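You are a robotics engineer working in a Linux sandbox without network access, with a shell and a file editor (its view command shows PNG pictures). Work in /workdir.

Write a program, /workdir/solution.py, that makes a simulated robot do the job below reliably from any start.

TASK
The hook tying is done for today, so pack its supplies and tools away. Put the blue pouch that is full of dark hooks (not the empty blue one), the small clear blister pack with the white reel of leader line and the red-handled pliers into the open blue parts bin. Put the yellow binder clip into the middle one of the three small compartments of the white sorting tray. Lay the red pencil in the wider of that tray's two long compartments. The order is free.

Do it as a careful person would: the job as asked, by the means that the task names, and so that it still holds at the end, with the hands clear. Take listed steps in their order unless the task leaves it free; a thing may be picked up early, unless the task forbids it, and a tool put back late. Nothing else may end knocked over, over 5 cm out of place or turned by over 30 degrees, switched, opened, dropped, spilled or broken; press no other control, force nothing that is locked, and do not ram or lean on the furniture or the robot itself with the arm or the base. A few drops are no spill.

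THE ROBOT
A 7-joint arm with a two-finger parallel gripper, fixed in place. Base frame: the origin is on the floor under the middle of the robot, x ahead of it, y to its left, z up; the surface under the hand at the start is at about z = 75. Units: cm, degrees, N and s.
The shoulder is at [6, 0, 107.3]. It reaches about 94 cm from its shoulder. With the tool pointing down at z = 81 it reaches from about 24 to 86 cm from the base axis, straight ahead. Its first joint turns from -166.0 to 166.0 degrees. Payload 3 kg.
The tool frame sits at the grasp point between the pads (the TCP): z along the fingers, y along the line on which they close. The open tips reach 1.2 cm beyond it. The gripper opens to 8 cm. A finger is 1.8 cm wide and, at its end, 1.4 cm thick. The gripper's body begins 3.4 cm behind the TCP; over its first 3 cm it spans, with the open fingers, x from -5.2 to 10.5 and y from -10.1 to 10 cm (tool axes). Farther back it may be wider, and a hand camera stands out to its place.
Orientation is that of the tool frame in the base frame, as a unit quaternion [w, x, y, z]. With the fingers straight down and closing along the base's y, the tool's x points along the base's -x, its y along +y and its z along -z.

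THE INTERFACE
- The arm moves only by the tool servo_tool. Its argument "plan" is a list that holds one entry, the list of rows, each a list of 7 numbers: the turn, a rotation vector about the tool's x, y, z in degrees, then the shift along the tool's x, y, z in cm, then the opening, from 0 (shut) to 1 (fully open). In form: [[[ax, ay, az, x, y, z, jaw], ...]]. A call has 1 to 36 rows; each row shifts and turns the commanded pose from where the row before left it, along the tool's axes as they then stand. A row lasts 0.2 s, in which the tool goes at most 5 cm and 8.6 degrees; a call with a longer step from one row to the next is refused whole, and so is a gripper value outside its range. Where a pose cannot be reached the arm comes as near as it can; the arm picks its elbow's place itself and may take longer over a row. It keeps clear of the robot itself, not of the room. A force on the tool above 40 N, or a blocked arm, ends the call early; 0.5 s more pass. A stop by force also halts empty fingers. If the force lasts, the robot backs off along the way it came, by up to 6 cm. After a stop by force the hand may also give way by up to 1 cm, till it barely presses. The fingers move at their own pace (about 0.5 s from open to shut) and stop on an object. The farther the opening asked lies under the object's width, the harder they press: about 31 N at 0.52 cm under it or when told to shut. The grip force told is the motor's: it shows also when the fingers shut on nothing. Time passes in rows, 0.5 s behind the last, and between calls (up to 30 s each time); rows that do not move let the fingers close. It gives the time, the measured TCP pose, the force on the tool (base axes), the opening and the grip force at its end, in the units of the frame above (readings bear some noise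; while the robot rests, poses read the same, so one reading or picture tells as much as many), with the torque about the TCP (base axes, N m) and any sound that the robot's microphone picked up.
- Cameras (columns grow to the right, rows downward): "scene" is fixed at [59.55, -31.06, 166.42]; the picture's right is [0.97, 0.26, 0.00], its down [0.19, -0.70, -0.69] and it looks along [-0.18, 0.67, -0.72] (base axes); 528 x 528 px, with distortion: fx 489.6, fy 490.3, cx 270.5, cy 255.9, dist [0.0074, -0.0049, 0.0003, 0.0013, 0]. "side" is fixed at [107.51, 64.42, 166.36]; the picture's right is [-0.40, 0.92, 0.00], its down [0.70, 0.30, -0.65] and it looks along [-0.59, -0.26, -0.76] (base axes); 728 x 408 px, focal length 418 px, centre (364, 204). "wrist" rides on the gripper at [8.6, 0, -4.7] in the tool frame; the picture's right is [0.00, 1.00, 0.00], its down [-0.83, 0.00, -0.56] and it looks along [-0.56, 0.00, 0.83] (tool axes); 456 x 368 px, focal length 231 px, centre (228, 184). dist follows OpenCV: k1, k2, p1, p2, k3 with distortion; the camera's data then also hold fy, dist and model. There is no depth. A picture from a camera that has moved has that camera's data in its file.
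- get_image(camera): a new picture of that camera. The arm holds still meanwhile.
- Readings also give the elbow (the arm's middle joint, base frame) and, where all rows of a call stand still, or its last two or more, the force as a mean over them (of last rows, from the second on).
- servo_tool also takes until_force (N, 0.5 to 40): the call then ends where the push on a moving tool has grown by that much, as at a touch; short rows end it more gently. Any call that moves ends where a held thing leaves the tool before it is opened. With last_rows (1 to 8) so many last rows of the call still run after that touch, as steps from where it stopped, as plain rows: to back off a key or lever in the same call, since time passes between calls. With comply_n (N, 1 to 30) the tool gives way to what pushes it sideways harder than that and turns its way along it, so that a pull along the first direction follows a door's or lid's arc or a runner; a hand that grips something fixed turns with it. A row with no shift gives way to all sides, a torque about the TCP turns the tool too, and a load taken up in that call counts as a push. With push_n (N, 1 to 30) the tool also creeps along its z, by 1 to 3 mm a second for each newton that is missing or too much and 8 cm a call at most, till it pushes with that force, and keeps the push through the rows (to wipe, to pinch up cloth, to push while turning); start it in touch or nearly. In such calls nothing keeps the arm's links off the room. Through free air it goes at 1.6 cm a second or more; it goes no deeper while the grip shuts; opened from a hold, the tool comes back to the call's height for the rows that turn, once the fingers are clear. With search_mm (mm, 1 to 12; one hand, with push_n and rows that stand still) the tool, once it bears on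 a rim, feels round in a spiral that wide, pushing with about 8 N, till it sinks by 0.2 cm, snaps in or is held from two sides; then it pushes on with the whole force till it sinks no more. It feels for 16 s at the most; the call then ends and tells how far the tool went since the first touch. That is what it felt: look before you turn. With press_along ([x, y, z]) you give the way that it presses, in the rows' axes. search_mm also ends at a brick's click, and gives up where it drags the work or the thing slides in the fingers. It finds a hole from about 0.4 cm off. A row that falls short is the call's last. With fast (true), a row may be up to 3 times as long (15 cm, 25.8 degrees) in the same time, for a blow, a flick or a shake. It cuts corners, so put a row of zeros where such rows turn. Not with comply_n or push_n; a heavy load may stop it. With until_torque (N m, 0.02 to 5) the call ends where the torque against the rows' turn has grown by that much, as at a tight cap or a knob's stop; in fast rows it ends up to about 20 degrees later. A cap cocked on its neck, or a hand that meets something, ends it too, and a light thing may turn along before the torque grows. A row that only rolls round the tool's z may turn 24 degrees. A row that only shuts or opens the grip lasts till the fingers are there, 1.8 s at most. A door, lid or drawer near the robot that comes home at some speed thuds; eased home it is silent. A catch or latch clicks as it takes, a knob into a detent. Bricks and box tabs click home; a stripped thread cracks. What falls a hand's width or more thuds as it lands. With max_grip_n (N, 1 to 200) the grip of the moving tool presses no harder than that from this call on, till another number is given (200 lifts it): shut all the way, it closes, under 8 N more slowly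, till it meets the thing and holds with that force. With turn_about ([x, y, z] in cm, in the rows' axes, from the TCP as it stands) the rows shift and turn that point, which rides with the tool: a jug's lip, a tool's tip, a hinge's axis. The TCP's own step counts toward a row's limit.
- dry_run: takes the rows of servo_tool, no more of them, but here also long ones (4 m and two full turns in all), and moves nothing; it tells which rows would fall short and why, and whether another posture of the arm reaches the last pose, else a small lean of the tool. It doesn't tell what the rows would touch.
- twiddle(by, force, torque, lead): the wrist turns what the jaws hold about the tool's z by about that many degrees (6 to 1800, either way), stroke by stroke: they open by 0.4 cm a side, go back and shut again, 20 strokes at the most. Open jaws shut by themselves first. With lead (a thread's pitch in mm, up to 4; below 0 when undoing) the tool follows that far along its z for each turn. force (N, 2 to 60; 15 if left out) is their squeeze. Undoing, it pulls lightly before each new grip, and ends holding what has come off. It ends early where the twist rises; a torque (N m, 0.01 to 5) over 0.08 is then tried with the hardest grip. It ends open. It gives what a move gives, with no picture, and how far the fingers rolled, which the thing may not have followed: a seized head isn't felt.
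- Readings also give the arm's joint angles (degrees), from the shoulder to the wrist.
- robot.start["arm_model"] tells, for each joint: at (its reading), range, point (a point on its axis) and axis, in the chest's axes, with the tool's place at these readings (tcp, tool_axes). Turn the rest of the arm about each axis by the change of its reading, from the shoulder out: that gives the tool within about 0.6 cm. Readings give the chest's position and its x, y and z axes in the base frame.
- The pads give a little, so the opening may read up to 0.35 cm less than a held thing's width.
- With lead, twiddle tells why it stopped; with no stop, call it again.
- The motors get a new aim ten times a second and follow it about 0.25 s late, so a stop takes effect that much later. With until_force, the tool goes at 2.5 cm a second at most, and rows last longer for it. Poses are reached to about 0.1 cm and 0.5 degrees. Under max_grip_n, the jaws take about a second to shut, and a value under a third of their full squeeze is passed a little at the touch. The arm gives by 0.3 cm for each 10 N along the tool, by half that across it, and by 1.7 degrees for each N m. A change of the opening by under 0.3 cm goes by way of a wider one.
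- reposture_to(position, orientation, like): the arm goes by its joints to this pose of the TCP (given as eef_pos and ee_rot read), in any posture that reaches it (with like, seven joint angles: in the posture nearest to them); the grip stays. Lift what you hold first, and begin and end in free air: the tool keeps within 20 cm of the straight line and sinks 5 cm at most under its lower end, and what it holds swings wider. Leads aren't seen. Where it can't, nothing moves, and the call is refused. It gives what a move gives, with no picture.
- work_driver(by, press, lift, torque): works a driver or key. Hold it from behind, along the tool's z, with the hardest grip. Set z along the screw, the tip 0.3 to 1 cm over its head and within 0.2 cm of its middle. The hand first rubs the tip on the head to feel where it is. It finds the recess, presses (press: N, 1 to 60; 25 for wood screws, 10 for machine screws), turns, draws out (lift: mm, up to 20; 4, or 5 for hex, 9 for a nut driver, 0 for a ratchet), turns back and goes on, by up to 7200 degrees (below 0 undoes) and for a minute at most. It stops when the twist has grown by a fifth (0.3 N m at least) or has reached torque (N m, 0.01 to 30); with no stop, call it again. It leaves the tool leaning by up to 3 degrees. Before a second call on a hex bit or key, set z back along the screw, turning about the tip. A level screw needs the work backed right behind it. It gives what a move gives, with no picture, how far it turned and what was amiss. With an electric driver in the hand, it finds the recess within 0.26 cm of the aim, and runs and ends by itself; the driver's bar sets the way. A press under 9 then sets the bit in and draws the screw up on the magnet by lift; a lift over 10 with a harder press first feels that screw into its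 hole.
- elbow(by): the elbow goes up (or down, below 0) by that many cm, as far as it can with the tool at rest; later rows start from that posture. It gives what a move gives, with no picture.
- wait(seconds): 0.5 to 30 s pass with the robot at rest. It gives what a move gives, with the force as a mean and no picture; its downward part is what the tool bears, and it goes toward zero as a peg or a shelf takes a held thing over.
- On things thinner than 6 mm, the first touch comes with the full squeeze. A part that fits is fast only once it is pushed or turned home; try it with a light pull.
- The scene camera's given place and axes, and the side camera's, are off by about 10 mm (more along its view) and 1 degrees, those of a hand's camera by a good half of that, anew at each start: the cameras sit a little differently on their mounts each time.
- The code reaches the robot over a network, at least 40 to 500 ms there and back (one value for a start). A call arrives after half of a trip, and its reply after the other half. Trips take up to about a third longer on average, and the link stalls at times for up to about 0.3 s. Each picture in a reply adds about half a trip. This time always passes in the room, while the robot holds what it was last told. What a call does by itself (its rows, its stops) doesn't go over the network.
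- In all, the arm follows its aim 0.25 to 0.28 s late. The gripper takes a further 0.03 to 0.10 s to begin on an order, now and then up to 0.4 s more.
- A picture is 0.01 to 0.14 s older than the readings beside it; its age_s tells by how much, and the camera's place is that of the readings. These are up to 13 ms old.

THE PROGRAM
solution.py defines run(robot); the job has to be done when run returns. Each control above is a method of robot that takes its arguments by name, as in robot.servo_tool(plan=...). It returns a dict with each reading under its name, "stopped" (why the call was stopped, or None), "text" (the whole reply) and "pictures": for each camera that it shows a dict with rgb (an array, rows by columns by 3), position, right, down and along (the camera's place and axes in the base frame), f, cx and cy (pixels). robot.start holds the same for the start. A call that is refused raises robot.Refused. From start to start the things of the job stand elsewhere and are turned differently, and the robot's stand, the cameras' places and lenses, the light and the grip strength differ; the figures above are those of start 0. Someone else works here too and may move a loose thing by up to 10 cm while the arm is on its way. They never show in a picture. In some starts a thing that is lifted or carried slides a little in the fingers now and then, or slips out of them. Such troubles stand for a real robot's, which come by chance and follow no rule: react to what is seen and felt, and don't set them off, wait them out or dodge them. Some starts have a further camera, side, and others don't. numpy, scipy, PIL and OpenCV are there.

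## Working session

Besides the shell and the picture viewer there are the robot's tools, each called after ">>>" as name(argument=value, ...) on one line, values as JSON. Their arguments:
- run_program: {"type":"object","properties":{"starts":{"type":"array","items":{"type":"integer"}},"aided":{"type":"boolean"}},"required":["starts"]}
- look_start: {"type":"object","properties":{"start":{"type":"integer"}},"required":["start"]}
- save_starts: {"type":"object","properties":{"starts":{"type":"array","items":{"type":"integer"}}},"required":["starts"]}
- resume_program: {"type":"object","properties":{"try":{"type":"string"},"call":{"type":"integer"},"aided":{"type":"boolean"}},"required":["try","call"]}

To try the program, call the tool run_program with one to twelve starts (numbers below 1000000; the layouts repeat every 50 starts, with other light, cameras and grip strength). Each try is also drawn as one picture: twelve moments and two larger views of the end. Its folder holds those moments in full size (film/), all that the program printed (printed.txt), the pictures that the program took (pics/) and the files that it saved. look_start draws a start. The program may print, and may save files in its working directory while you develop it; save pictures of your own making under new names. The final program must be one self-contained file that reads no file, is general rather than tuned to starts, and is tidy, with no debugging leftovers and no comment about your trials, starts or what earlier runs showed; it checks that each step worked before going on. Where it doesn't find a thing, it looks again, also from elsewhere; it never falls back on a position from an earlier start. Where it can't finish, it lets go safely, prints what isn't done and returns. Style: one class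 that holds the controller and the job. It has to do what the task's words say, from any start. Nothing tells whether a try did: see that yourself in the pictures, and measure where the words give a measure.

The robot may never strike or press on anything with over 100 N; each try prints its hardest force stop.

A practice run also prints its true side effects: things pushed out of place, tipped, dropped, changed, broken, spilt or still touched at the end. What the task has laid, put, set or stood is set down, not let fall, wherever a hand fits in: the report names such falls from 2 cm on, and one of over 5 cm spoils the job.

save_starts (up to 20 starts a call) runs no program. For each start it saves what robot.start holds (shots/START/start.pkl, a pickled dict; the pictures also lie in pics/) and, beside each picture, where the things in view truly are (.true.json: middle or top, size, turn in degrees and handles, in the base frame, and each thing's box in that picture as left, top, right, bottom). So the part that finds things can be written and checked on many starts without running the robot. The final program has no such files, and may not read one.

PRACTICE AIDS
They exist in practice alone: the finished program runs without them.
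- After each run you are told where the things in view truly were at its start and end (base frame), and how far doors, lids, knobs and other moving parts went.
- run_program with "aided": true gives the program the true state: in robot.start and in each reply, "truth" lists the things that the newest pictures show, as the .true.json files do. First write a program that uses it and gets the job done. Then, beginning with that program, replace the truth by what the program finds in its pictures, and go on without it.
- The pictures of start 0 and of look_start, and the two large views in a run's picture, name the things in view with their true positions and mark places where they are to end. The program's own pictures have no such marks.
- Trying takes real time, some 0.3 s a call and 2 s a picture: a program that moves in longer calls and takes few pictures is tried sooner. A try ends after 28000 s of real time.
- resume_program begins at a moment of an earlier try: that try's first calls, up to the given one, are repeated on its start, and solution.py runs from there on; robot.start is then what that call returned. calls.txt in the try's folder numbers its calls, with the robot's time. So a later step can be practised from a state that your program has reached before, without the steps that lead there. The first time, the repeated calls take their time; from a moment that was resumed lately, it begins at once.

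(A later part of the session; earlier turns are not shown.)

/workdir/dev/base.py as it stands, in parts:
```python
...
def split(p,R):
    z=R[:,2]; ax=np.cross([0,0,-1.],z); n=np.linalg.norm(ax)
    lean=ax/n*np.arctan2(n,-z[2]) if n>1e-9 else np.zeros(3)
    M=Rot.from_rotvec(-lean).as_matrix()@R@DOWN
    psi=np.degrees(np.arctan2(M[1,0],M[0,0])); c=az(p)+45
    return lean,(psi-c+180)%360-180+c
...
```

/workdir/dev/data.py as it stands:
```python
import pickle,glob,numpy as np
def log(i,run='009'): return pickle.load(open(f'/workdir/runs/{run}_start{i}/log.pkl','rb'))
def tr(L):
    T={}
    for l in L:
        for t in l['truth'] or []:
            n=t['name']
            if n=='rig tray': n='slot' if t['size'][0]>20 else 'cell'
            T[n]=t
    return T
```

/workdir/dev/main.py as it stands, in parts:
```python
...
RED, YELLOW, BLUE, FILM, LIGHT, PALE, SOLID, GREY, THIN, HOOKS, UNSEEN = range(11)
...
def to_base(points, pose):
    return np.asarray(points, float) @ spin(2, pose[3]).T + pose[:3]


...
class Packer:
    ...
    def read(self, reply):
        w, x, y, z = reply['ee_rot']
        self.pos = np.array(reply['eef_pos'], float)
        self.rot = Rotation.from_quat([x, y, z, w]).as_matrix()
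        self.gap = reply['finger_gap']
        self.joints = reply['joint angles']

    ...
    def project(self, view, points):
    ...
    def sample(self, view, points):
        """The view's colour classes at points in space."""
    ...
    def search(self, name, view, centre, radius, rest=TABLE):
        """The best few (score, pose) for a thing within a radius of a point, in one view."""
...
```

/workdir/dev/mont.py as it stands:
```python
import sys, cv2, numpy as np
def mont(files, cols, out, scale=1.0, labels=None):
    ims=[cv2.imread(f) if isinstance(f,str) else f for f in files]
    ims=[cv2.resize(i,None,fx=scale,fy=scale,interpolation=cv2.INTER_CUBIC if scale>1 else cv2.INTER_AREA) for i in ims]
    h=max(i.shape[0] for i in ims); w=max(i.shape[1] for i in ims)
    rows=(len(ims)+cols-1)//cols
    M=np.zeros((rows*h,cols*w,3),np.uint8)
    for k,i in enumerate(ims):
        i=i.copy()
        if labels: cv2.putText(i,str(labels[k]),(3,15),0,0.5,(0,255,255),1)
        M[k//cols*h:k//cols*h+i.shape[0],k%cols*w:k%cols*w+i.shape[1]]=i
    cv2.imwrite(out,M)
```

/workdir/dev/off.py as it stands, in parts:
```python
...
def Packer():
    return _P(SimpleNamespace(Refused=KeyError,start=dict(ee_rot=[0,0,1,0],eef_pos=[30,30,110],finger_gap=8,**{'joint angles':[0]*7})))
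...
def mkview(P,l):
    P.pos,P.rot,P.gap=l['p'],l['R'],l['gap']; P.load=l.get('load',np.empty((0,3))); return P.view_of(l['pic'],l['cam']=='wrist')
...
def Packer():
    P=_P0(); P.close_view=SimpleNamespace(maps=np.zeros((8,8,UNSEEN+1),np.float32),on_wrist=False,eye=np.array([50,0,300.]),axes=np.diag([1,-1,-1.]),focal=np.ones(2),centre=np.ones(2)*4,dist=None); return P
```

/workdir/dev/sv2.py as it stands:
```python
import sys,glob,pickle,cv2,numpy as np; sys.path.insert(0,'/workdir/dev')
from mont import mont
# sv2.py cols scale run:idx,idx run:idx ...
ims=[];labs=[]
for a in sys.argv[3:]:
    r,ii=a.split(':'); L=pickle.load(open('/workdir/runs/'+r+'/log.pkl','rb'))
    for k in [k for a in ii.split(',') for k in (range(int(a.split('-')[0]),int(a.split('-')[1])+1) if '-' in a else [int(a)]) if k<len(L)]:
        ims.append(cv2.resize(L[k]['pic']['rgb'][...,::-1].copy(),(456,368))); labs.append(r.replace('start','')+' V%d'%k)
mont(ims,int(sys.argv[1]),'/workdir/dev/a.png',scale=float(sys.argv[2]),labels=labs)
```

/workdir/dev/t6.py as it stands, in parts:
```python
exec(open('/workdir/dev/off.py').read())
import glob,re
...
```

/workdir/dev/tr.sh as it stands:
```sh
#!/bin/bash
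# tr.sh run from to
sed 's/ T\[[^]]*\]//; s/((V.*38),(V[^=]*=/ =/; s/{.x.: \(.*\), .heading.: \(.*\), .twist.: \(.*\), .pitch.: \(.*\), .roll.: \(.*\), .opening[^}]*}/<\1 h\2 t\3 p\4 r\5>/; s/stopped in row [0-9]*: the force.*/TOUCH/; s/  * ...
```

View /workdir/dev/a.png

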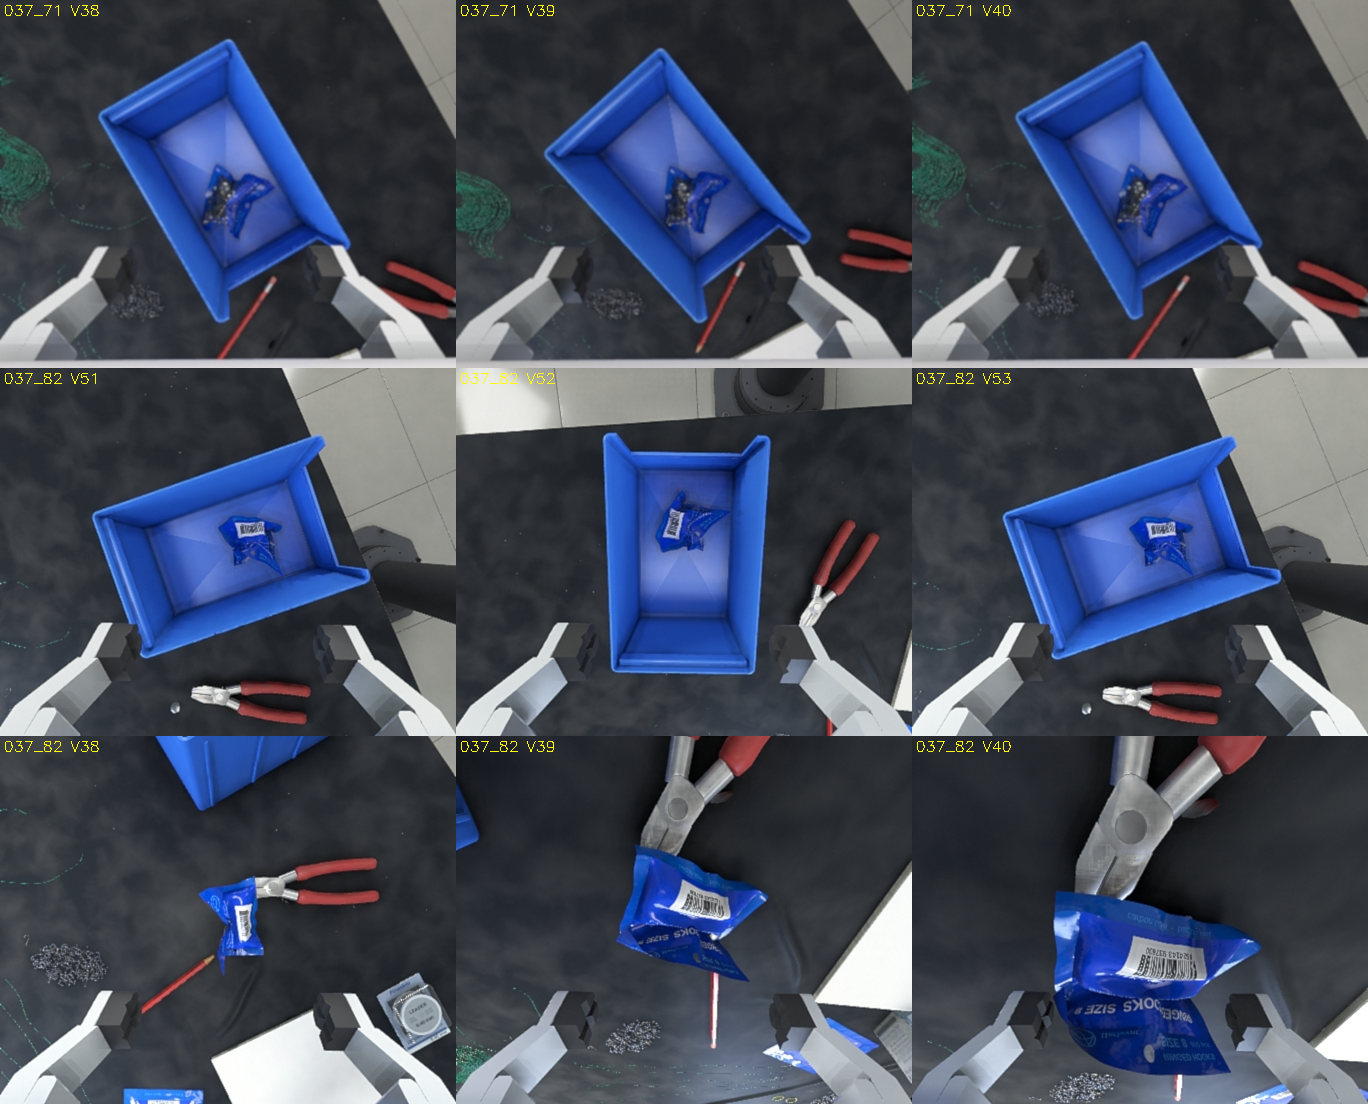

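```bash
cd /workdir; cat dev/off.py; cat dev/binviews.py | head -40
```

```text
import sys; sys.path.insert(0,'/workdir/dev')
import numpy as np, pickle
from data import *
np.set_printoptions(precision=2,suppress=True,linewidth=170)
exec(open('/workdir/dev/main.py').read())
_P=Packer
def Packer():
    return _P(SimpleNamespace(Refused=KeyError,start=dict(ee_rot=[0,0,1,0],eef_pos=[30,30,110],finger_gap=8,**{'joint angles':[0]*7})))
NAMES={'pliers':'pliers','pack':'leader line pack','pouch':'hook pouch','clip':'binder clip','pencil':'pencil','bin':'blue bin','tray':'sorting tray'}
def tpose(T,n):
    if n=='tray' and 'sorting tray' not in T:
        t=T['slot']; return np.r_[to_base([0,-2.05,0],np.r_[t['top'][:2],75,t['yaw']]),t['yaw']]
    t=T.get(NAMES[n]) or T.get({'bin':'parts bin','clip':'clip jaw'}[n]); c=t.get('centre',t.get('top')); yaw=t.get('yaw')
    if yaw is None:
        k=np.array(t['corners']); d=k[1]-k[0]; yaw=np.degrees(np.arctan2(d[1],d[0]))
    off={'pliers':(0,.85,0),'clip':(-1,0,0),'pouch':(0,1.2,0)}.get(n,(0,0,0))
    return np.r_[to_base(off,np.r_[c[:2],75,yaw]),yaw]
def mkview(P,l):
    P.pos,P.rot,P.gap=l['p'],l['R'],l['gap']; P.load=l.get('load',np.empty((0,3))); return P.view_of(l['pic'],l['cam']=='wrist')
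def err(n,pose,tp):
    per=180 if n in('pencil','pack') else 360
    return np.r_[to_local(pose[:3],tp),(pose[3]-tp[3]+per/2)%per-per/2]
_P0=Packer
def Packer():
    P=_P0(); P.close_view=SimpleNamespace(maps=np.zeros((8,8,UNSEEN+1),np.float32),on_wrist=False,eye=np.array([50,0,300.]),axes=np.diag([1,-1,-1.]),focal=np.ones(2),centre=np.ones(2)*4,dist=None); return P
import re,glob,os
def container_views(runs,which='bin'):
    for d in runs:
        L=pickle.load(open(d+'/log.pkl','rb')); cur=''
        for t in open(d+'/trace.txt'):
            m=re.match(r' *> (lies_in_place|find)\((\w+)',t)
            if m: cur=m.group(1)[0]+':'+m.group(2)
            m=re.search(r'match\((bin|tray),V(\d+),.*= \(([\d.]+),\[(.*)\]',t)
            if m and m.group(1)==which and float(m.group(3))>.6 and L[int(m.group(2))]['mount'].any():
                yield os.path.basename(d).replace('start',''),cur,L[int(m.group(2))],np.array(m.group(4).split(),float)
def rect(P,v,l,home,a,b,z,st=0.1):
    u,w=np.meshgrid(np.arange(-a,a,st),np.arange(-b,b,st))
    px=P.project(v,to_base(np.dstack([u,w,np.full(u.shape,z)]),home)).astype(np.float32)
    return cv2.remap(l['pic']['rgb'][...,::-1].copy(),px[...,0],px[...,1],cv2.INTER_LINEAR)
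```

```bash
cd /workdir; export OMP_NUM_THREADS=1 OPENBLAS_NUM_THREADS=1; cat > dev/t26.py <<'EOF'
exec(open('/workdir/dev/off.py').read())
import re,glob,os
from mont import mont
P=Packer()
out=[]
for d in sorted(glob.glob('/workdir/runs/03[0-7]*')):
    if not os.path.exists(d+'/log.pkl'): continue
    L=None; home=None
    for t in open(d+'/trace.txt'):
        m=re.search(r'match\(bin,V(\d+),.*= \(([\d.]+),\[(.*)\]',t)
        if m: home=np.array(m.group(3).split(),float)
        m=re.search(r'shows_inside\((pliers|pack|pouch),V(\d+)\) = (\w+)',t)
        if m:
            L=L or pickle.load(open(d+'/log.pkl','rb')); l=L[int(m.group(2))]
            T=l['truth']
            P.mount=l['mount']; P.where={'bin':home}
            v=mkview(P,l)
            u,w=np.meshgrid(np.arange(-6.8,6.8,0.1),np.arange(-11,11,0.1))
            pts=to_base(np.dstack([u,w,np.full(u.shape,2.0)]),home)
            px=P.project(v,pts).astype(np.float32)
            im=cv2.remap(l['pic']['rgb'].copy(),px[...,0],px[...,1],cv2.INTER_LINEAR)
            out.append(dict(run=os.path.basename(d).replace('start',''),name=m.group(1),V=int(m.group(2)),res=m.group(3),im=im,l=l,home=home))
pickle.dump(out,open('/workdir/dev/binv.pkl','wb'))
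import collections
print(collections.Counter((o['name'],o['res']) for o in out))
sel=[o for o in out if o['name']=='pouch'][-30:]+[o for o in out if o['name']=='pack'][-14:]
mont([o['im'][...,::-1].copy() for o in sel],11,'/workdir/dev/a.png',scale=1,labels=[o['run']+o['res'][0] for o in sel])
EOF
python dev/t26.py
```

```text
Counter({('pouch', 'True'): 37, ('pliers', 'True'): 28, ('pack', 'True'): 28, ('pouch', 'False'): 28})
```

View /workdir/dev/a.png

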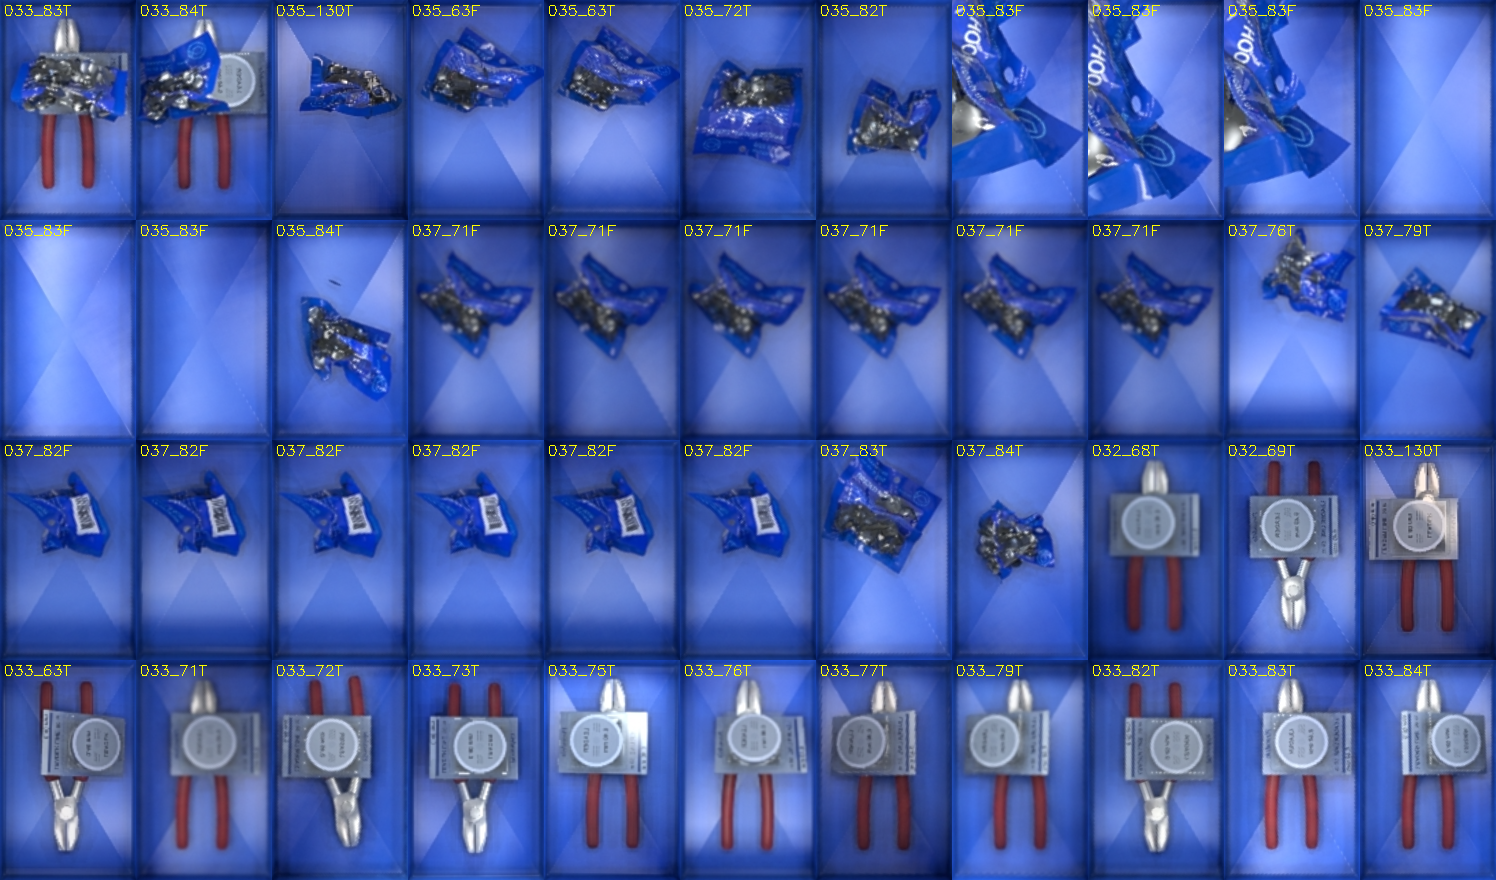

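```bash
cd /workdir; export OMP_NUM_THREADS=1 OPENBLAS_NUM_THREADS=1; cat > dev/t27.py <<'EOF'
exec(open('/workdir/dev/off.py').read())
from mont import mont
P=Packer()
out=pickle.load(open('/workdir/dev/binv.pkl','rb'))
res=[]
ims=[];labs=[]
for o in out:
    l=o['l']; P.mount=l['mount']; P.where={'bin':o['home']}; v=mkview(P,l)
    u,w=np.meshgrid(np.arange(-6.8,6.8,0.2),np.arange(-11,11,0.2))
    fl=P.sample(v,to_base(np.dstack([u,w,np.full(u.shape,2.0)]),o['home']))
    inner=(np.abs(u)<5.6)&(np.abs(w)<9.3)
    g=fl[...,GREY]; med=np.median(g[inner&(fl[...,BLUE]>.5)])
    row=[]
    for th in (0.55,0.65,0.75):
        d=((g<th*med)&inner&(cv2.dilate(fl[...,RED].copy(),np.ones((3,3),np.uint8))<0.2)&(fl[...,UNSEEN]<.01)).astype(np.float32)
        for wd in (1.4,2.0):
            disc=cv2.getStructuringElement(cv2.MORPH_ELLIPSE,(round(wd/.2),)*2)
            row.append(cv2.morphologyEx(d,cv2.MORPH_OPEN,disc).sum()*.04)
    disc=cv2.getStructuringElement(cv2.MORPH_ELLIPSE,(9,)*2)
    hk=cv2.morphologyEx(fl[...,HOOKS].copy(),cv2.MORPH_OPEN,disc).sum()*.04
    print(o['run'],o['name'],o['res'],'med %.2f'%med,np.round(row,0),'hooks %.0f'%hk)
EOF
python dev/t27.py | awk '{print}' | sort -k2,2 -k3,3 -s | awk '$2!="pliers" || NR%3==0' | cut -c1-90
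```

```text
031_51 pack True med 0.32 [0. 0. 0. 0. 3. 0.] hooks 0
031_52 pack True med 0.16 [0. 0. 1. 0. 3. 0.] hooks 3
031_54 pack True med 0.41 [0. 0. 0. 0. 0. 0.] hooks 0
031_55 pack True med 0.29 [ 0.  0.  5.  0. 12. 11.] hooks 0
031_56 pack True med 0.26 [ 2.  0.  2.  0. 19.  0.] hooks 3
031_57 pack True med 0.23 [0. 0. 0. 0. 0. 0.] hooks 0
031_59 pack True med 0.20 [ 0.  0.  3.  0. 11.  0.] hooks 9
031_60 pack True med 0.29 [0. 0. 0. 0. 4. 0.] hooks 0
032_61 pack True med 0.39 [ 0.  0.  3.  0. 10.  5.] hooks 0
032_62 pack True med 0.34 [ 0.  0.  4.  0. 14. 14.] hooks 0
032_63 pack True med 0.31 [0. 0. 0. 0. 1. 0.] hooks 1
032_64 pack True med 0.29 [ 0.  0.  3.  0. 11.  0.] hooks 1
032_65 pack True med 0.22 [0. 0. 0. 0. 6. 0.] hooks 2
032_66 pack True med 0.35 [0. 0. 0. 0. 7. 4.] hooks 0
032_68 pack True med 0.17 [ 1.  0. 16. 12. 20. 14.] hooks 0
032_69 pack True med 0.30 [ 1.  0.  8.  0. 14.  0.] hooks 1
033_130 pack True med 0.27 [2. 0. 6. 5. 8. 7.] hooks 1
033_63 pack True med 0.31 [0. 0. 0. 0. 5. 0.] hooks 1
033_71 pack True med 0.32 [0. 0. 0. 0. 0. 0.] hooks 0
033_72 pack True med 0.24 [2. 0. 4. 0. 8. 6.] hooks 11
033_73 pack True med 0.28 [ 4.  0.  5.  0. 15.  4.] hooks 4
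033_75 pack True med 0.29 [ 2.  0.  6.  5. 12. 11.] hooks 0
033_76 pack True med 0.38 [ 0.  0.  5.  0. 13.  0.] hooks 0
033_77 pack True med 0.25 [ 3.  0.  6.  6. 11. 10.] hooks 0
033_79 pack True med 0.35 [0. 0. 0. 0. 4. 0.] hooks 0
033_82 pack True med 0.28 [0. 0. 0. 0. 4. 0.] hooks 2
033_83 pack True med 0.37 [ 0.  0.  6.  0. 14. 12.] hooks 0
033_84 pack True med 0.33 [0. 0. 0. 0. 0. 0.] hooks 2
031_52 pliers True med 0.24 [ 0.  0.  5.  5. 19. 15.] hooks 0
031_56 pliers True med 0.26 [0. 0. 0. 0. 3. 0.] hooks 0
031_60 pliers True med 0.26 [0. 0. 0. 0. 4. 0.] hooks 0
032_63 pliers True med 0.30 [ 0.  0.  0.  0. 10.  0.] hooks 0
032_66 pliers True med 0.33 [ 0.  0. 10.  9. 19. 16.] hooks 0
033_130 pliers True med 0.35 [ 0.  0.  0.  0. 11.  3.] hooks 0
033_72 pliers True med 0.31 [0. 0. 2. 0. 4. 0.] hooks 0
033_76 pliers True med 0.42 [ 3.  0.  7.  0. 16.  0.] hooks 0
033_82 pliers True med 0.25 [0. 0. 0. 0. 7. 0.] hooks 0
031_54 pouch False med 0.30 [ 4.  0. 20.  9. 35. 26.] hooks 0
031_54 pouch False med 0.33 [ 3.  0. 11.  4. 35. 26.] hooks 0
032_68 pouch False med 0.15 [13.  0. 28. 14. 43. 26.] hooks 3
032_68 pouch False med 0.17 [ 5.  0. 18.  0. 33.  5.] hooks 5
032_68 pouch False med 0.15 [16.  0. 30. 10. 43. 21.] hooks 4
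032_68 pouch False med 0.17 [ 8.  0. 16.  3. 35. 12.] hooks 4
032_68 pouch False med 0.18 [11.  0. 15.  0. 28.  3.] hooks 6
032_68 pouch False med 0.17 [ 5.  0. 14.  0. 31. 11.] hooks 5
032_68 pouch False med 0.17 [10.  0. 15.  0. 36.  3.] hooks 4
035_63 pouch False med 0.34 [12.  5. 21.  8. 33. 11.] hooks 4
035_83 pouch False med 0.30 [ 6.  0. 15.  5. 26. 13.] hooks 4
035_83 pouch False med 0.30 [10.  0. 21.  7. 41. 19.] hooks 1
035_83 pouch False med 0.29 [ 6.  0. 11.  5. 24. 11.] hooks 1
035_83 pouch False med 0.58 [ 0.  0.  6.  0. 31.  0.] hooks 0
035_83 pouch False med 0.53 [ 0.  0.  0.  0. 10.  0.] hooks 0
035_83 pouch False med 0.46 [ 4.  0. 13. 11. 45. 22.] hooks 0
037_71 pouch False med 0.34 [21.  7. 27. 10. 36. 14.] hooks 4
037_71 pouch False med 0.36 [23.  8. 40. 11. 55. 22.] hooks 3
037_71 pouch False med 0.34 [19.  6. 29. 12. 37. 14.] hooks 4
037_71 pouch False med 0.33 [20.  7. 30. 10. 37. 16.] hooks 4
037_71 pouch False med 0.37 [23.  7. 36.  7. 53. 21.] hooks 5
037_71 pouch False med 0.33 [19.  6. 27.  9. 36. 15.] hooks 3
037_82 pouch False med 0.31 [10.  0. 16.  5. 25.  5.] hooks 0
037_82 pouch False med 0.29 [12.  0. 20.  0. 29.  9.] hooks 0
037_82 pouch False med 0.31 [10.  0. 14.  0. 30.  5.] hooks 0
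037_82 pouch False med 0.31 [11.  0. 17.  0. 26.  8.] hooks 0
037_82 pouch False med 0.30 [10.  0. 17.  0. 30.  3.] hooks 0
037_82 pouch False med 0.30 [10.  0. 16.  0. 25. 10.] hooks 0
031_51 pouch True med 0.30 [10.  0. 13.  3. 19. 11.] hooks 23
031_52 pouch True med 0.16 [ 4.  0.  6.  0. 14.  0.] hooks 21
031_54 pouch True med 0.36 [ 4.  0. 11.  0. 18.  0.] hooks 13
031_55 pouch True med 0.25 [16. 12. 21. 15. 30. 16.] hooks 8
031_56 pouch True med 0.19 [2. 0. 2. 0. 4. 0.] hooks 29
031_57 pouch True med 0.20 [21.  0. 25.  6. 31. 11.] hooks 17
031_59 pouch True med 0.17 [ 2.  0.  5.  0. 11.  0.] hooks 30
031_60 pouch True med 0.26 [22.  9. 28. 14. 43. 19.] hooks 11
032_61 pouch True med 0.34 [11.  0. 18.  0. 25. 10.] hooks 21
032_62 pouch True med 0.30 [ 5.  0. 11.  0. 18.  0.] hooks 8
032_63 pouch True med 0.28 [10.  0. 18.  6. 21.  6.] hooks 21
032_64 pouch True med 0.24 [ 4.  0.  7.  0. 11.  5.] hooks 20
032_65 pouch True med 0.18 [18.  0. 27.  7. 33.  7.] hooks 23
032_66 pouch True med 0.30 [ 6.  0.  8.  0. 17.  0.] hooks 29
032_68 pouch True med 0.18 [ 7.  0. 16.  0. 28.  0.] hooks 6
032_69 pouch True med 0.24 [15.  0. 20.  4. 32.  7.] hooks 18
033_130 pouch True med 0.22 [ 3.  0.  4.  0. 11.  0.] hooks 21
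033_63 pouch True med 0.26 [14.  4. 21.  5. 29.  7.] hooks 14
033_71 pouch True med 0.27 [13.  0. 22.  6. 27. 11.] hooks 20
033_72 pouch True med 0.24 [ 0.  0.  4.  0. 10.  4.] hooks 23
033_73 pouch True med 0.24 [ 5.  0. 10.  0. 22.  9.] hooks 32
033_75 pouch True med 0.22 [16. 11. 21. 13. 26. 15.] hooks 14
033_76 pouch True med 0.26 [ 3.  0.  7.  0. 14.  0.] hooks 28
033_77 pouch True med 0.21 [16.  0. 21.  0. 29. 10.] hooks 13
033_79 pouch True med 0.30 [ 1.  0.  6.  0. 10.  3.] hooks 17
033_82 pouch True med 0.25 [ 2.  0. 12.  0. 19.  4.] hooks 20
033_83 pouch True med 0.29 [ 5.  0. 14.  3. 26. 10.] hooks 37
033_84 pouch True med 0.29 [10.  0. 12.  0. 17.  0.] hooks 15
035_130 pouch True med 0.32 [ 7.  0. 20.  6. 29.  9.] hooks 11
035_63 pouch True med 0.30 [ 1.  0.  8.  0. 19.  4.] hooks 10
035_72 pouch True med 0.27 [31. 16. 38. 26. 51. 35.] hooks 13
035_82 pouch True med 0.32 [10.  0. 14.  0. 38.  4.] hooks 14
035_84 pouch True med 0.37 [11.  0. 16.  5. 21.  6.] hooks 14
037_76 pouch True med 0.42 [14.  0. 27. 11. 42. 13.] hooks 10
037_79 pouch True med 0.42 [14.  5. 26.  9. 44. 20.] hooks 10
037_83 pouch True med 0.35 [43. 15. 64. 34. 79. 54.] hooks 13
037_84 pouch True med 0.40 [ 3.  0. 11.  0. 29. 11.] hooks 20
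```

```bash
cd /workdir; export OMP_NUM_THREADS=1 OPENBLAS_NUM_THREADS=1; cat > dev/t28.py <<'EOF'
import pickle,cv2,numpy as np,sys
sys.path.insert(0,'/workdir/dev')
from mont import mont
out=pickle.load(open('/workdir/dev/binv.pkl','rb'))
u,w=np.meshgrid(np.arange(-6.8,6.8,0.1),np.arange(-11,11,0.1))
inner=(np.abs(u)<5.6)&(np.abs(w)<9.3)
def feats(o):
    im=o['im'].astype(np.float32); r,g,b=cv2.split(im)
    blue=(b-(r+g)/2)/(b+40)>0.3
    F={}
    mr=np.median(r[inner&blue]); mg=np.median(g[inner&blue])
    for th in (0.5,0.6,0.7):
        for k,m in (('r',r<th*mr),('rg',(r+g<th*(mr+mg))&(r<b+15))):
            for bl in (0,):
                for wd in (0.8,1.2,1.6):
                    disc=cv2.getStructuringElement(cv2.MORPH_ELLIPSE,(round(wd/.1),)*2)
                    F[k,th,wd]=cv2.morphologyEx((m&inner).astype(np.uint8),cv2.MORPH_OPEN,disc).sum()*.01
    return F
FF=[feats(o) for o in out]
pos=np.array([o['name']=='pouch' and o['run']!='035_83' for o in out]); neg=np.array([o['name']!='pouch' for o in out])|np.array([o['run']=='035_83' and o['V']>45 for o in out])
for k in FF[0]:
    v=np.array([f[k] for f in FF]); print(k,'pos',np.round(np.percentile(v[pos],[0,5,25,50]),1),'neg',np.round(np.percentile(v[neg],[50,90,97,100]),1))
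print([(o['V']) for o in out if o['run']=='035_83'])
sel=[o for o in out if o['name']=='pouch' and o['run'][:3] in('031','032','033')]
mont([o['im'][...,::-1].copy() for o in sel],11,'/workdir/dev/a.png',scale=1,labels=[o['run']+o['res'][0] for o in sel])
EOF
python dev/t28.py
```

```text
('r', 0.5, 0.8) pos [ 2.3  5.2 10.7 15.7] neg [0.  1.2 3.  9.8]
('r', 0.5, 1.2) pos [0.  0.  2.3 7.8] neg [0. 0. 0. 0.]
('r', 0.5, 1.6) pos [0.  0.  0.  2.1] neg [0. 0. 0. 0.]
('rg', 0.5, 0.8) pos [0.  0.  1.1 2.9] neg [0.  0.  0.1 0.9]
('rg', 0.5, 1.2) pos [0. 0. 0. 0.] neg [0. 0. 0. 0.]
('rg', 0.5, 1.6) pos [0. 0. 0. 0.] neg [0. 0. 0. 0.]
('r', 0.6, 0.8) pos [ 2.5  7.8 15.2 21.4] neg [ 2.1  9.2 14.5 18.4]
('r', 0.6, 1.2) pos [ 0.   2.1  4.4 12.2] neg [ 0.   5.6  9.6 11.7]
('r', 0.6, 1.6) pos [0. 0. 0. 3.] neg [0.  0.  0.6 3.1]
('rg', 0.6, 0.8) pos [ 1.1  1.8  6.  11.5] neg [ 0.   2.1  5.2 11.4]
('rg', 0.6, 1.2) pos [0.  0.  1.3 3.6] neg [0.  0.  1.4 3. ]
('rg', 0.6, 1.6) pos [0. 0. 0. 0.] neg [0. 0. 0. 0.]
('r', 0.7, 0.8) pos [ 7.8 15.4 23.  31.2] neg [ 7.3 20.4 29.  35.8]
('r', 0.7, 1.2) pos [ 2.6  4.9 12.4 19.2] neg [ 5.2 16.9 23.8 31.6]
('r', 0.7, 1.6) pos [0.  0.  2.7 9.8] neg [ 3.   7.8 16.  20.9]
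('rg', 0.7, 0.8) pos [ 1.5  7.5 14.3 21.8] neg [ 2.8 13.1 21.  22.3]
('rg', 0.7, 1.2) pos [ 0.   0.   6.7 11.5] neg [ 1.5  7.8 14.4 17.7]
('rg', 0.7, 1.6) pos [0.  0.  0.  4.2] neg [0.  2.9 4.5 8.8]
[39, 40, 41, 53, 54, 55]
```

View /workdir/dev/a.png

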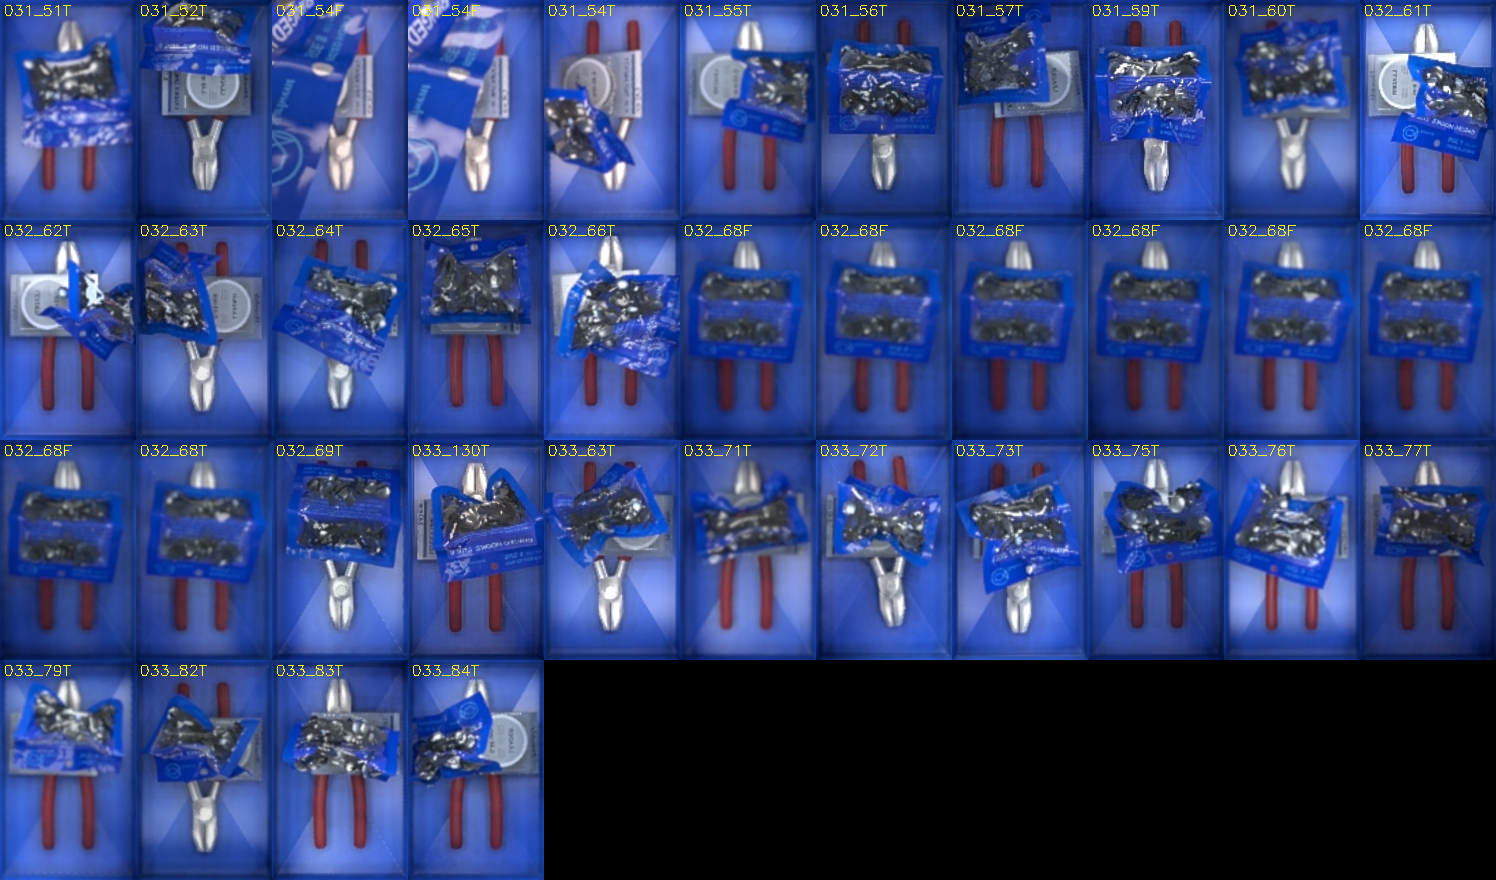

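```bash
cd /workdir; ls runs/031_start54; cat runs/031_start54/printed.txt; W=200 dev/tr.sh 031_start54 | awk '/pick\(pouch/{f=1} f' | head -60; ls -la --time-style=full-iso runs/031_start54/trace.txt runs/032_start61/trace.txt dev/main_v*.py dev/e2*.py dev/e3*.py
```

```text
calls.txt
film
film.png
log.pkl
pics
printed.txt
solution.py
trace.txt
Trouble: no proper hold on the pencil
Everything is put away.
> pick(pouch,<0 h30 t0 p0 r0>)
 #74 t191 p[58.03, 52.41, 85.31] g8.01 F[0.5, -0.8, 0.5] q[50, 49, -6, 77, 6, 54, 10] 
 #76 t194 p[58.1, 52.28, 79.65] g8.01 F[-0.7, -1.0, -0.3] q[49, 54, -5, 76, 5, 49, 8] 
 #78 t196 p[58.14, 52.28, 77.22] g8.01 F[0.4, -0.4, 0.0] q[49, 57, -5, 75, 6, 48, 8] 
 #79 t198 p[58.13, 52.31, 77.15] g8.01 F[0.4, -0.2, 0.7] q[49, 57, -5, 74, 6, 47, 8] TOUCH
 #80 t200 p[58.14, 52.3, 77.12] g8.01 F[1.5, 0.1, 3.0] q[48, 57, -5, 75, 6, 47, 8] 
 #81 t206 p[58.15, 52.33, 77.08] g2.24 F[-0.8, 1.3, 4.4] q[48, 57, -5, 75, 5, 47, 8] 
 #82 t208 p[58.15, 52.28, 78.9] g2.21 F[-1.2, 0.5, -0.1] q[49, 55, -5, 76, 5, 48, 8] 
 #83 t210 p[58.18, 52.32, 84.87] g1.88 F[-0.8, 0.3, -0.3] q[49, 49, -5, 76, 4, 54, 9] 
> deliver(pouch,<0 h30 t0 p0 r0>)
 choose_place(pouch,<0 h30 t0 p0 r0>) = ([84.36 6.58 82.52],R)
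 #85 t217 p[84.39, 6.61, 95.36] g1.36 F[-0.1, 1.4, -0.3] q[11, 56, -13, 49, 11, 75, -8] 
 #87 t224 p[84.33, 6.62, 82.3] g0.84 F[1.0, -0.4, -0.7] q[11, 65, -12, 53, 12, 63, -8] 
 #88 t226 p[84.33, 6.63, 82.27] g4.80 F[1.0, 0.0, 0.5] q[11, 65, -11, 52, 12, 63, -9] 
 #89 t229 p[84.3, 6.58, 95.28] g4.80 F[-0.2, -0.2, -0.6] q[12, 55, -15, 50, 13, 74, -9] 
> lies_in_place(pouch)
 #90 t233 p[83.93, 4.52, 99.72] g8.03 F[0.0, -0.6, -0.5] q[1, 53, -11, 50, 43, 82, 76] 
 fit_bin((V32),[83.35 9.64 75. 14. ]) = (0.67,[83.98 9.04 74.71 9.59])
 match(bin,V32,[83.95 9.04 74.74 9.44],12) = (0.67,[83.98 9.04 74.71 9.59])
 shows_inside(pouch,V32) = False
 #92 t236 p[83.94, 8.12, 100.1] g8.03 F[0.2, 0.3, -0.2] q[7, 52, -14, 51, 38, 80, 80] 
 fit_bin((V33),[83.38 9.64 75. 14. ]) = (0.68,[84. 8.98 74.78 9.97])
 match(bin,V33,[83.98 9.04 74.71 9.59],12) = (0.68,[84. 8.98 74.78 9.97])
 shows_inside(pouch,V33) = False
 #94 t239 p[83.92, 4.5, 99.85] g8.03 F[0.2, 0.5, -0.7] q[1, 53, -11, 50, 43, 82, 76] 
 fit_bin((V34),[84. 9.58 75. 7. ]) = (1.00,[83.98 9.04 74.77 9.47])
 match(bin,V34,[84. 8.98 74.78 9.97],12) = (1.00,[83.98 9.04 74.77 9.47])
 shows_inside(pouch,V34) = True
lies_in_place = True
> find(clip)
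 #96 t245 p[39.18, 26.82, 92.05] g8.03 F[0.0, -0.4, 1.0] q[33, 11, 2, 126, 8, 75, 11] 
 match(clip,V35,[ 34.94 25.36 75. 150. ],14) = (0.98,[ 34.77 25.28 75. 137.56])
find = True
> choose_grip(clip)
 choose_place(clip,<0 h0 t0 p-10 r0>) = ([18.38 59.56 77.44],R)
choose_grip = <0 h0 t0 p-10 r0>
> pick(clip,<0 h0 t0 p-10 r0>)
 #98 t251 p[34.81, 25.21, 85.1] g4.66 F[-0.5, 0.3, 0.3] q[31, 0, 9, 157, 24, 24, -119] 
 #100 t254 p[34.89, 25.29, 79.61] g4.66 F[0.0, -0.6, 1.1] q[34, 12, 7, 155, 32, 16, -125] 
 #102 t256 p[34.87, 25.25, 77.25] g4.66 F[0.2, -0.1, -1.2] q[32, 17, 10, 153, 35, 12, -129] 
 #103 t258 p[34.87, 25.19, 76.37] g4.64 F[0.3, 0.1, -0.1] q[31, 19, 11, 153, 36, 11, -130] TOUCH
 #104 t260 p[34.85, 25.2, 76.61] g4.66 F[-0.6, 0.0, 0.3] q[31, 18, 11, 153, 36, 11, -129] 
 #105 t262 p[34.86, 25.2, 76.6] g2.39 F[-0.8, 0.0, -0.1] q[31, 18, 11, 153, 36, 11, -129] 
 #106 t264 p[34.88, 25.22, 78.62] g2.39 F[0.3, 0.2, -0.5] q[33, 14, 9, 154, 33, 14, -126] 
> deliver(clip,<0 h0 t0 p-10 r0>)
 choose_place(clip,<0 h0 t0 p-10 r0>) = ([18.38 59.56 77.44],R)
 #107 t268 p[18.27, 59.38, 84.58] g2.39 F[0.4, 0.7, 0.3] q[71, 27, 5, 119, 10, 27, -59] 
 #109 t272 p[18.23, 59.58, 77.57] g2.39 F[0.6, 0.4, -0.8] q[72, 36, 5, 117, 12, 20, -61] 
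 #110 t274 p[18.22, 59.58, 77.58] g3.00 F[0.6, 1.0, 0.2] q[72, 36, 5, 117, 12, 20, -61] 
 #111 t276 p[18.27, 59.52, 84.67] g3.00 F[-0.6, 0.4, 0.4] q[71, 27, 5, 119, 10, 27, -59] 
> lies_in_place(clip)
 #112 t279 p[14.69, 64.05, 92.43] g8.01 F[0.5, 0.2, 0.0] q[93, 43, -7, 75, -16, 88, -35] 
 match(tray,V39,[ 14.57 58.25 75. 127.54],12) = (1.00,[ 14.62 58.25 74.97 127.5 ])
 match(clip,V39,[ 14.62 58.25 74.97 127.5 ],11,75.40) = (0.78,[ 17.89 60.08 75.4 124.95])
 shows_inside(clip,V39) = True
lies_in_place = True
> find(pencil)
 #114 t284 p[59.82, 41.72, 92.25] g8.01 F[0.2, -0.4, -0.1] q[62, 37, -21, 92, -23, 59, -69] 
 match(pencil,V40,[62.68 38.14 75. 56. ],14) = (1.12,[62.71 37.93 75. 57.45])
find = True
-rw-r--r-- 1 agent agent  1923 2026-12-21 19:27:06.805052953 +0000 dev/e2.py
-rw-r--r-- 1 agent agent 12456 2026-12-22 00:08:17.305071841 +0000 dev/e20.py
-rw-r--r-- 1 agent agent  1093 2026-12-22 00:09:27.977075481 +0000 dev/e21.py
-rw-r--r-- 1 agent agent  3513 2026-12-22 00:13:27.369087811 +0000 dev/e22.py
-rw-r--r-- 1 agent agent   877 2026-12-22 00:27:03.441129844 +0000 dev/e23.py
-rw-r--r-- 1 agent agent  5763 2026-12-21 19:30:07.969052953 +0000 dev/e3.py
-rw-r--r-- 1 agent agent  2479 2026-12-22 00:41:40.077174996 +0000 dev/e30.py
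-rw-r--r-- 1 agent agent  2094 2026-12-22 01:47:18.973377875 +0000 dev/e31.py
-rw-r--r-- 1 agent agent   333 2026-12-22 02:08:55.773444668 +0000 dev/e32.py
-rw-r--r-- 1 agent agent 46793 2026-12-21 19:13:34.023220060 +0000 dev/main_v1.py
-rw-r--r-- 1 agent agent 51690 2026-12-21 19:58:49.437895879 +0000 dev/main_v2.py
-rw-r--r-- 1 agent agent 55888 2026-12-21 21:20:30.840356605 +0000 dev/main_v3.py
-rw-r--r-- 1 agent agent 57268 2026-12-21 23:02:18.503910199 +0000 dev/main_v4.py
-rw-r--r-- 1 agent agent 58860 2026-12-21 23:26:28.744942634 +0000 dev/main_v5.py
-rw-r--r-- 1 agent agent 61530 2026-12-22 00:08:17.301551106 +0000 dev/main_v6.py
-rw-r--r-- 1 agent agent 63485 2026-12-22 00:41:40.054524992 +0000 dev/main_v7.py
-rw-r--r-- 1 agent agent 64322 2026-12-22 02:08:47.869651630 +0000 dev/main_v8.py
-rw-r--r-- 1 agent agent 18730 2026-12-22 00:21:00.461111148 +0000 runs/031_start54/trace.txt
-rw-r--r-- 1 agent agent 17717 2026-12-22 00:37:08.497161008 +0000 runs/032_start61/trace.txt
```

```bash
cd /workdir; python dev/sv2.py 3 1 031_start54:29-34 035_start83:36-41
```

```text
(no output)
```

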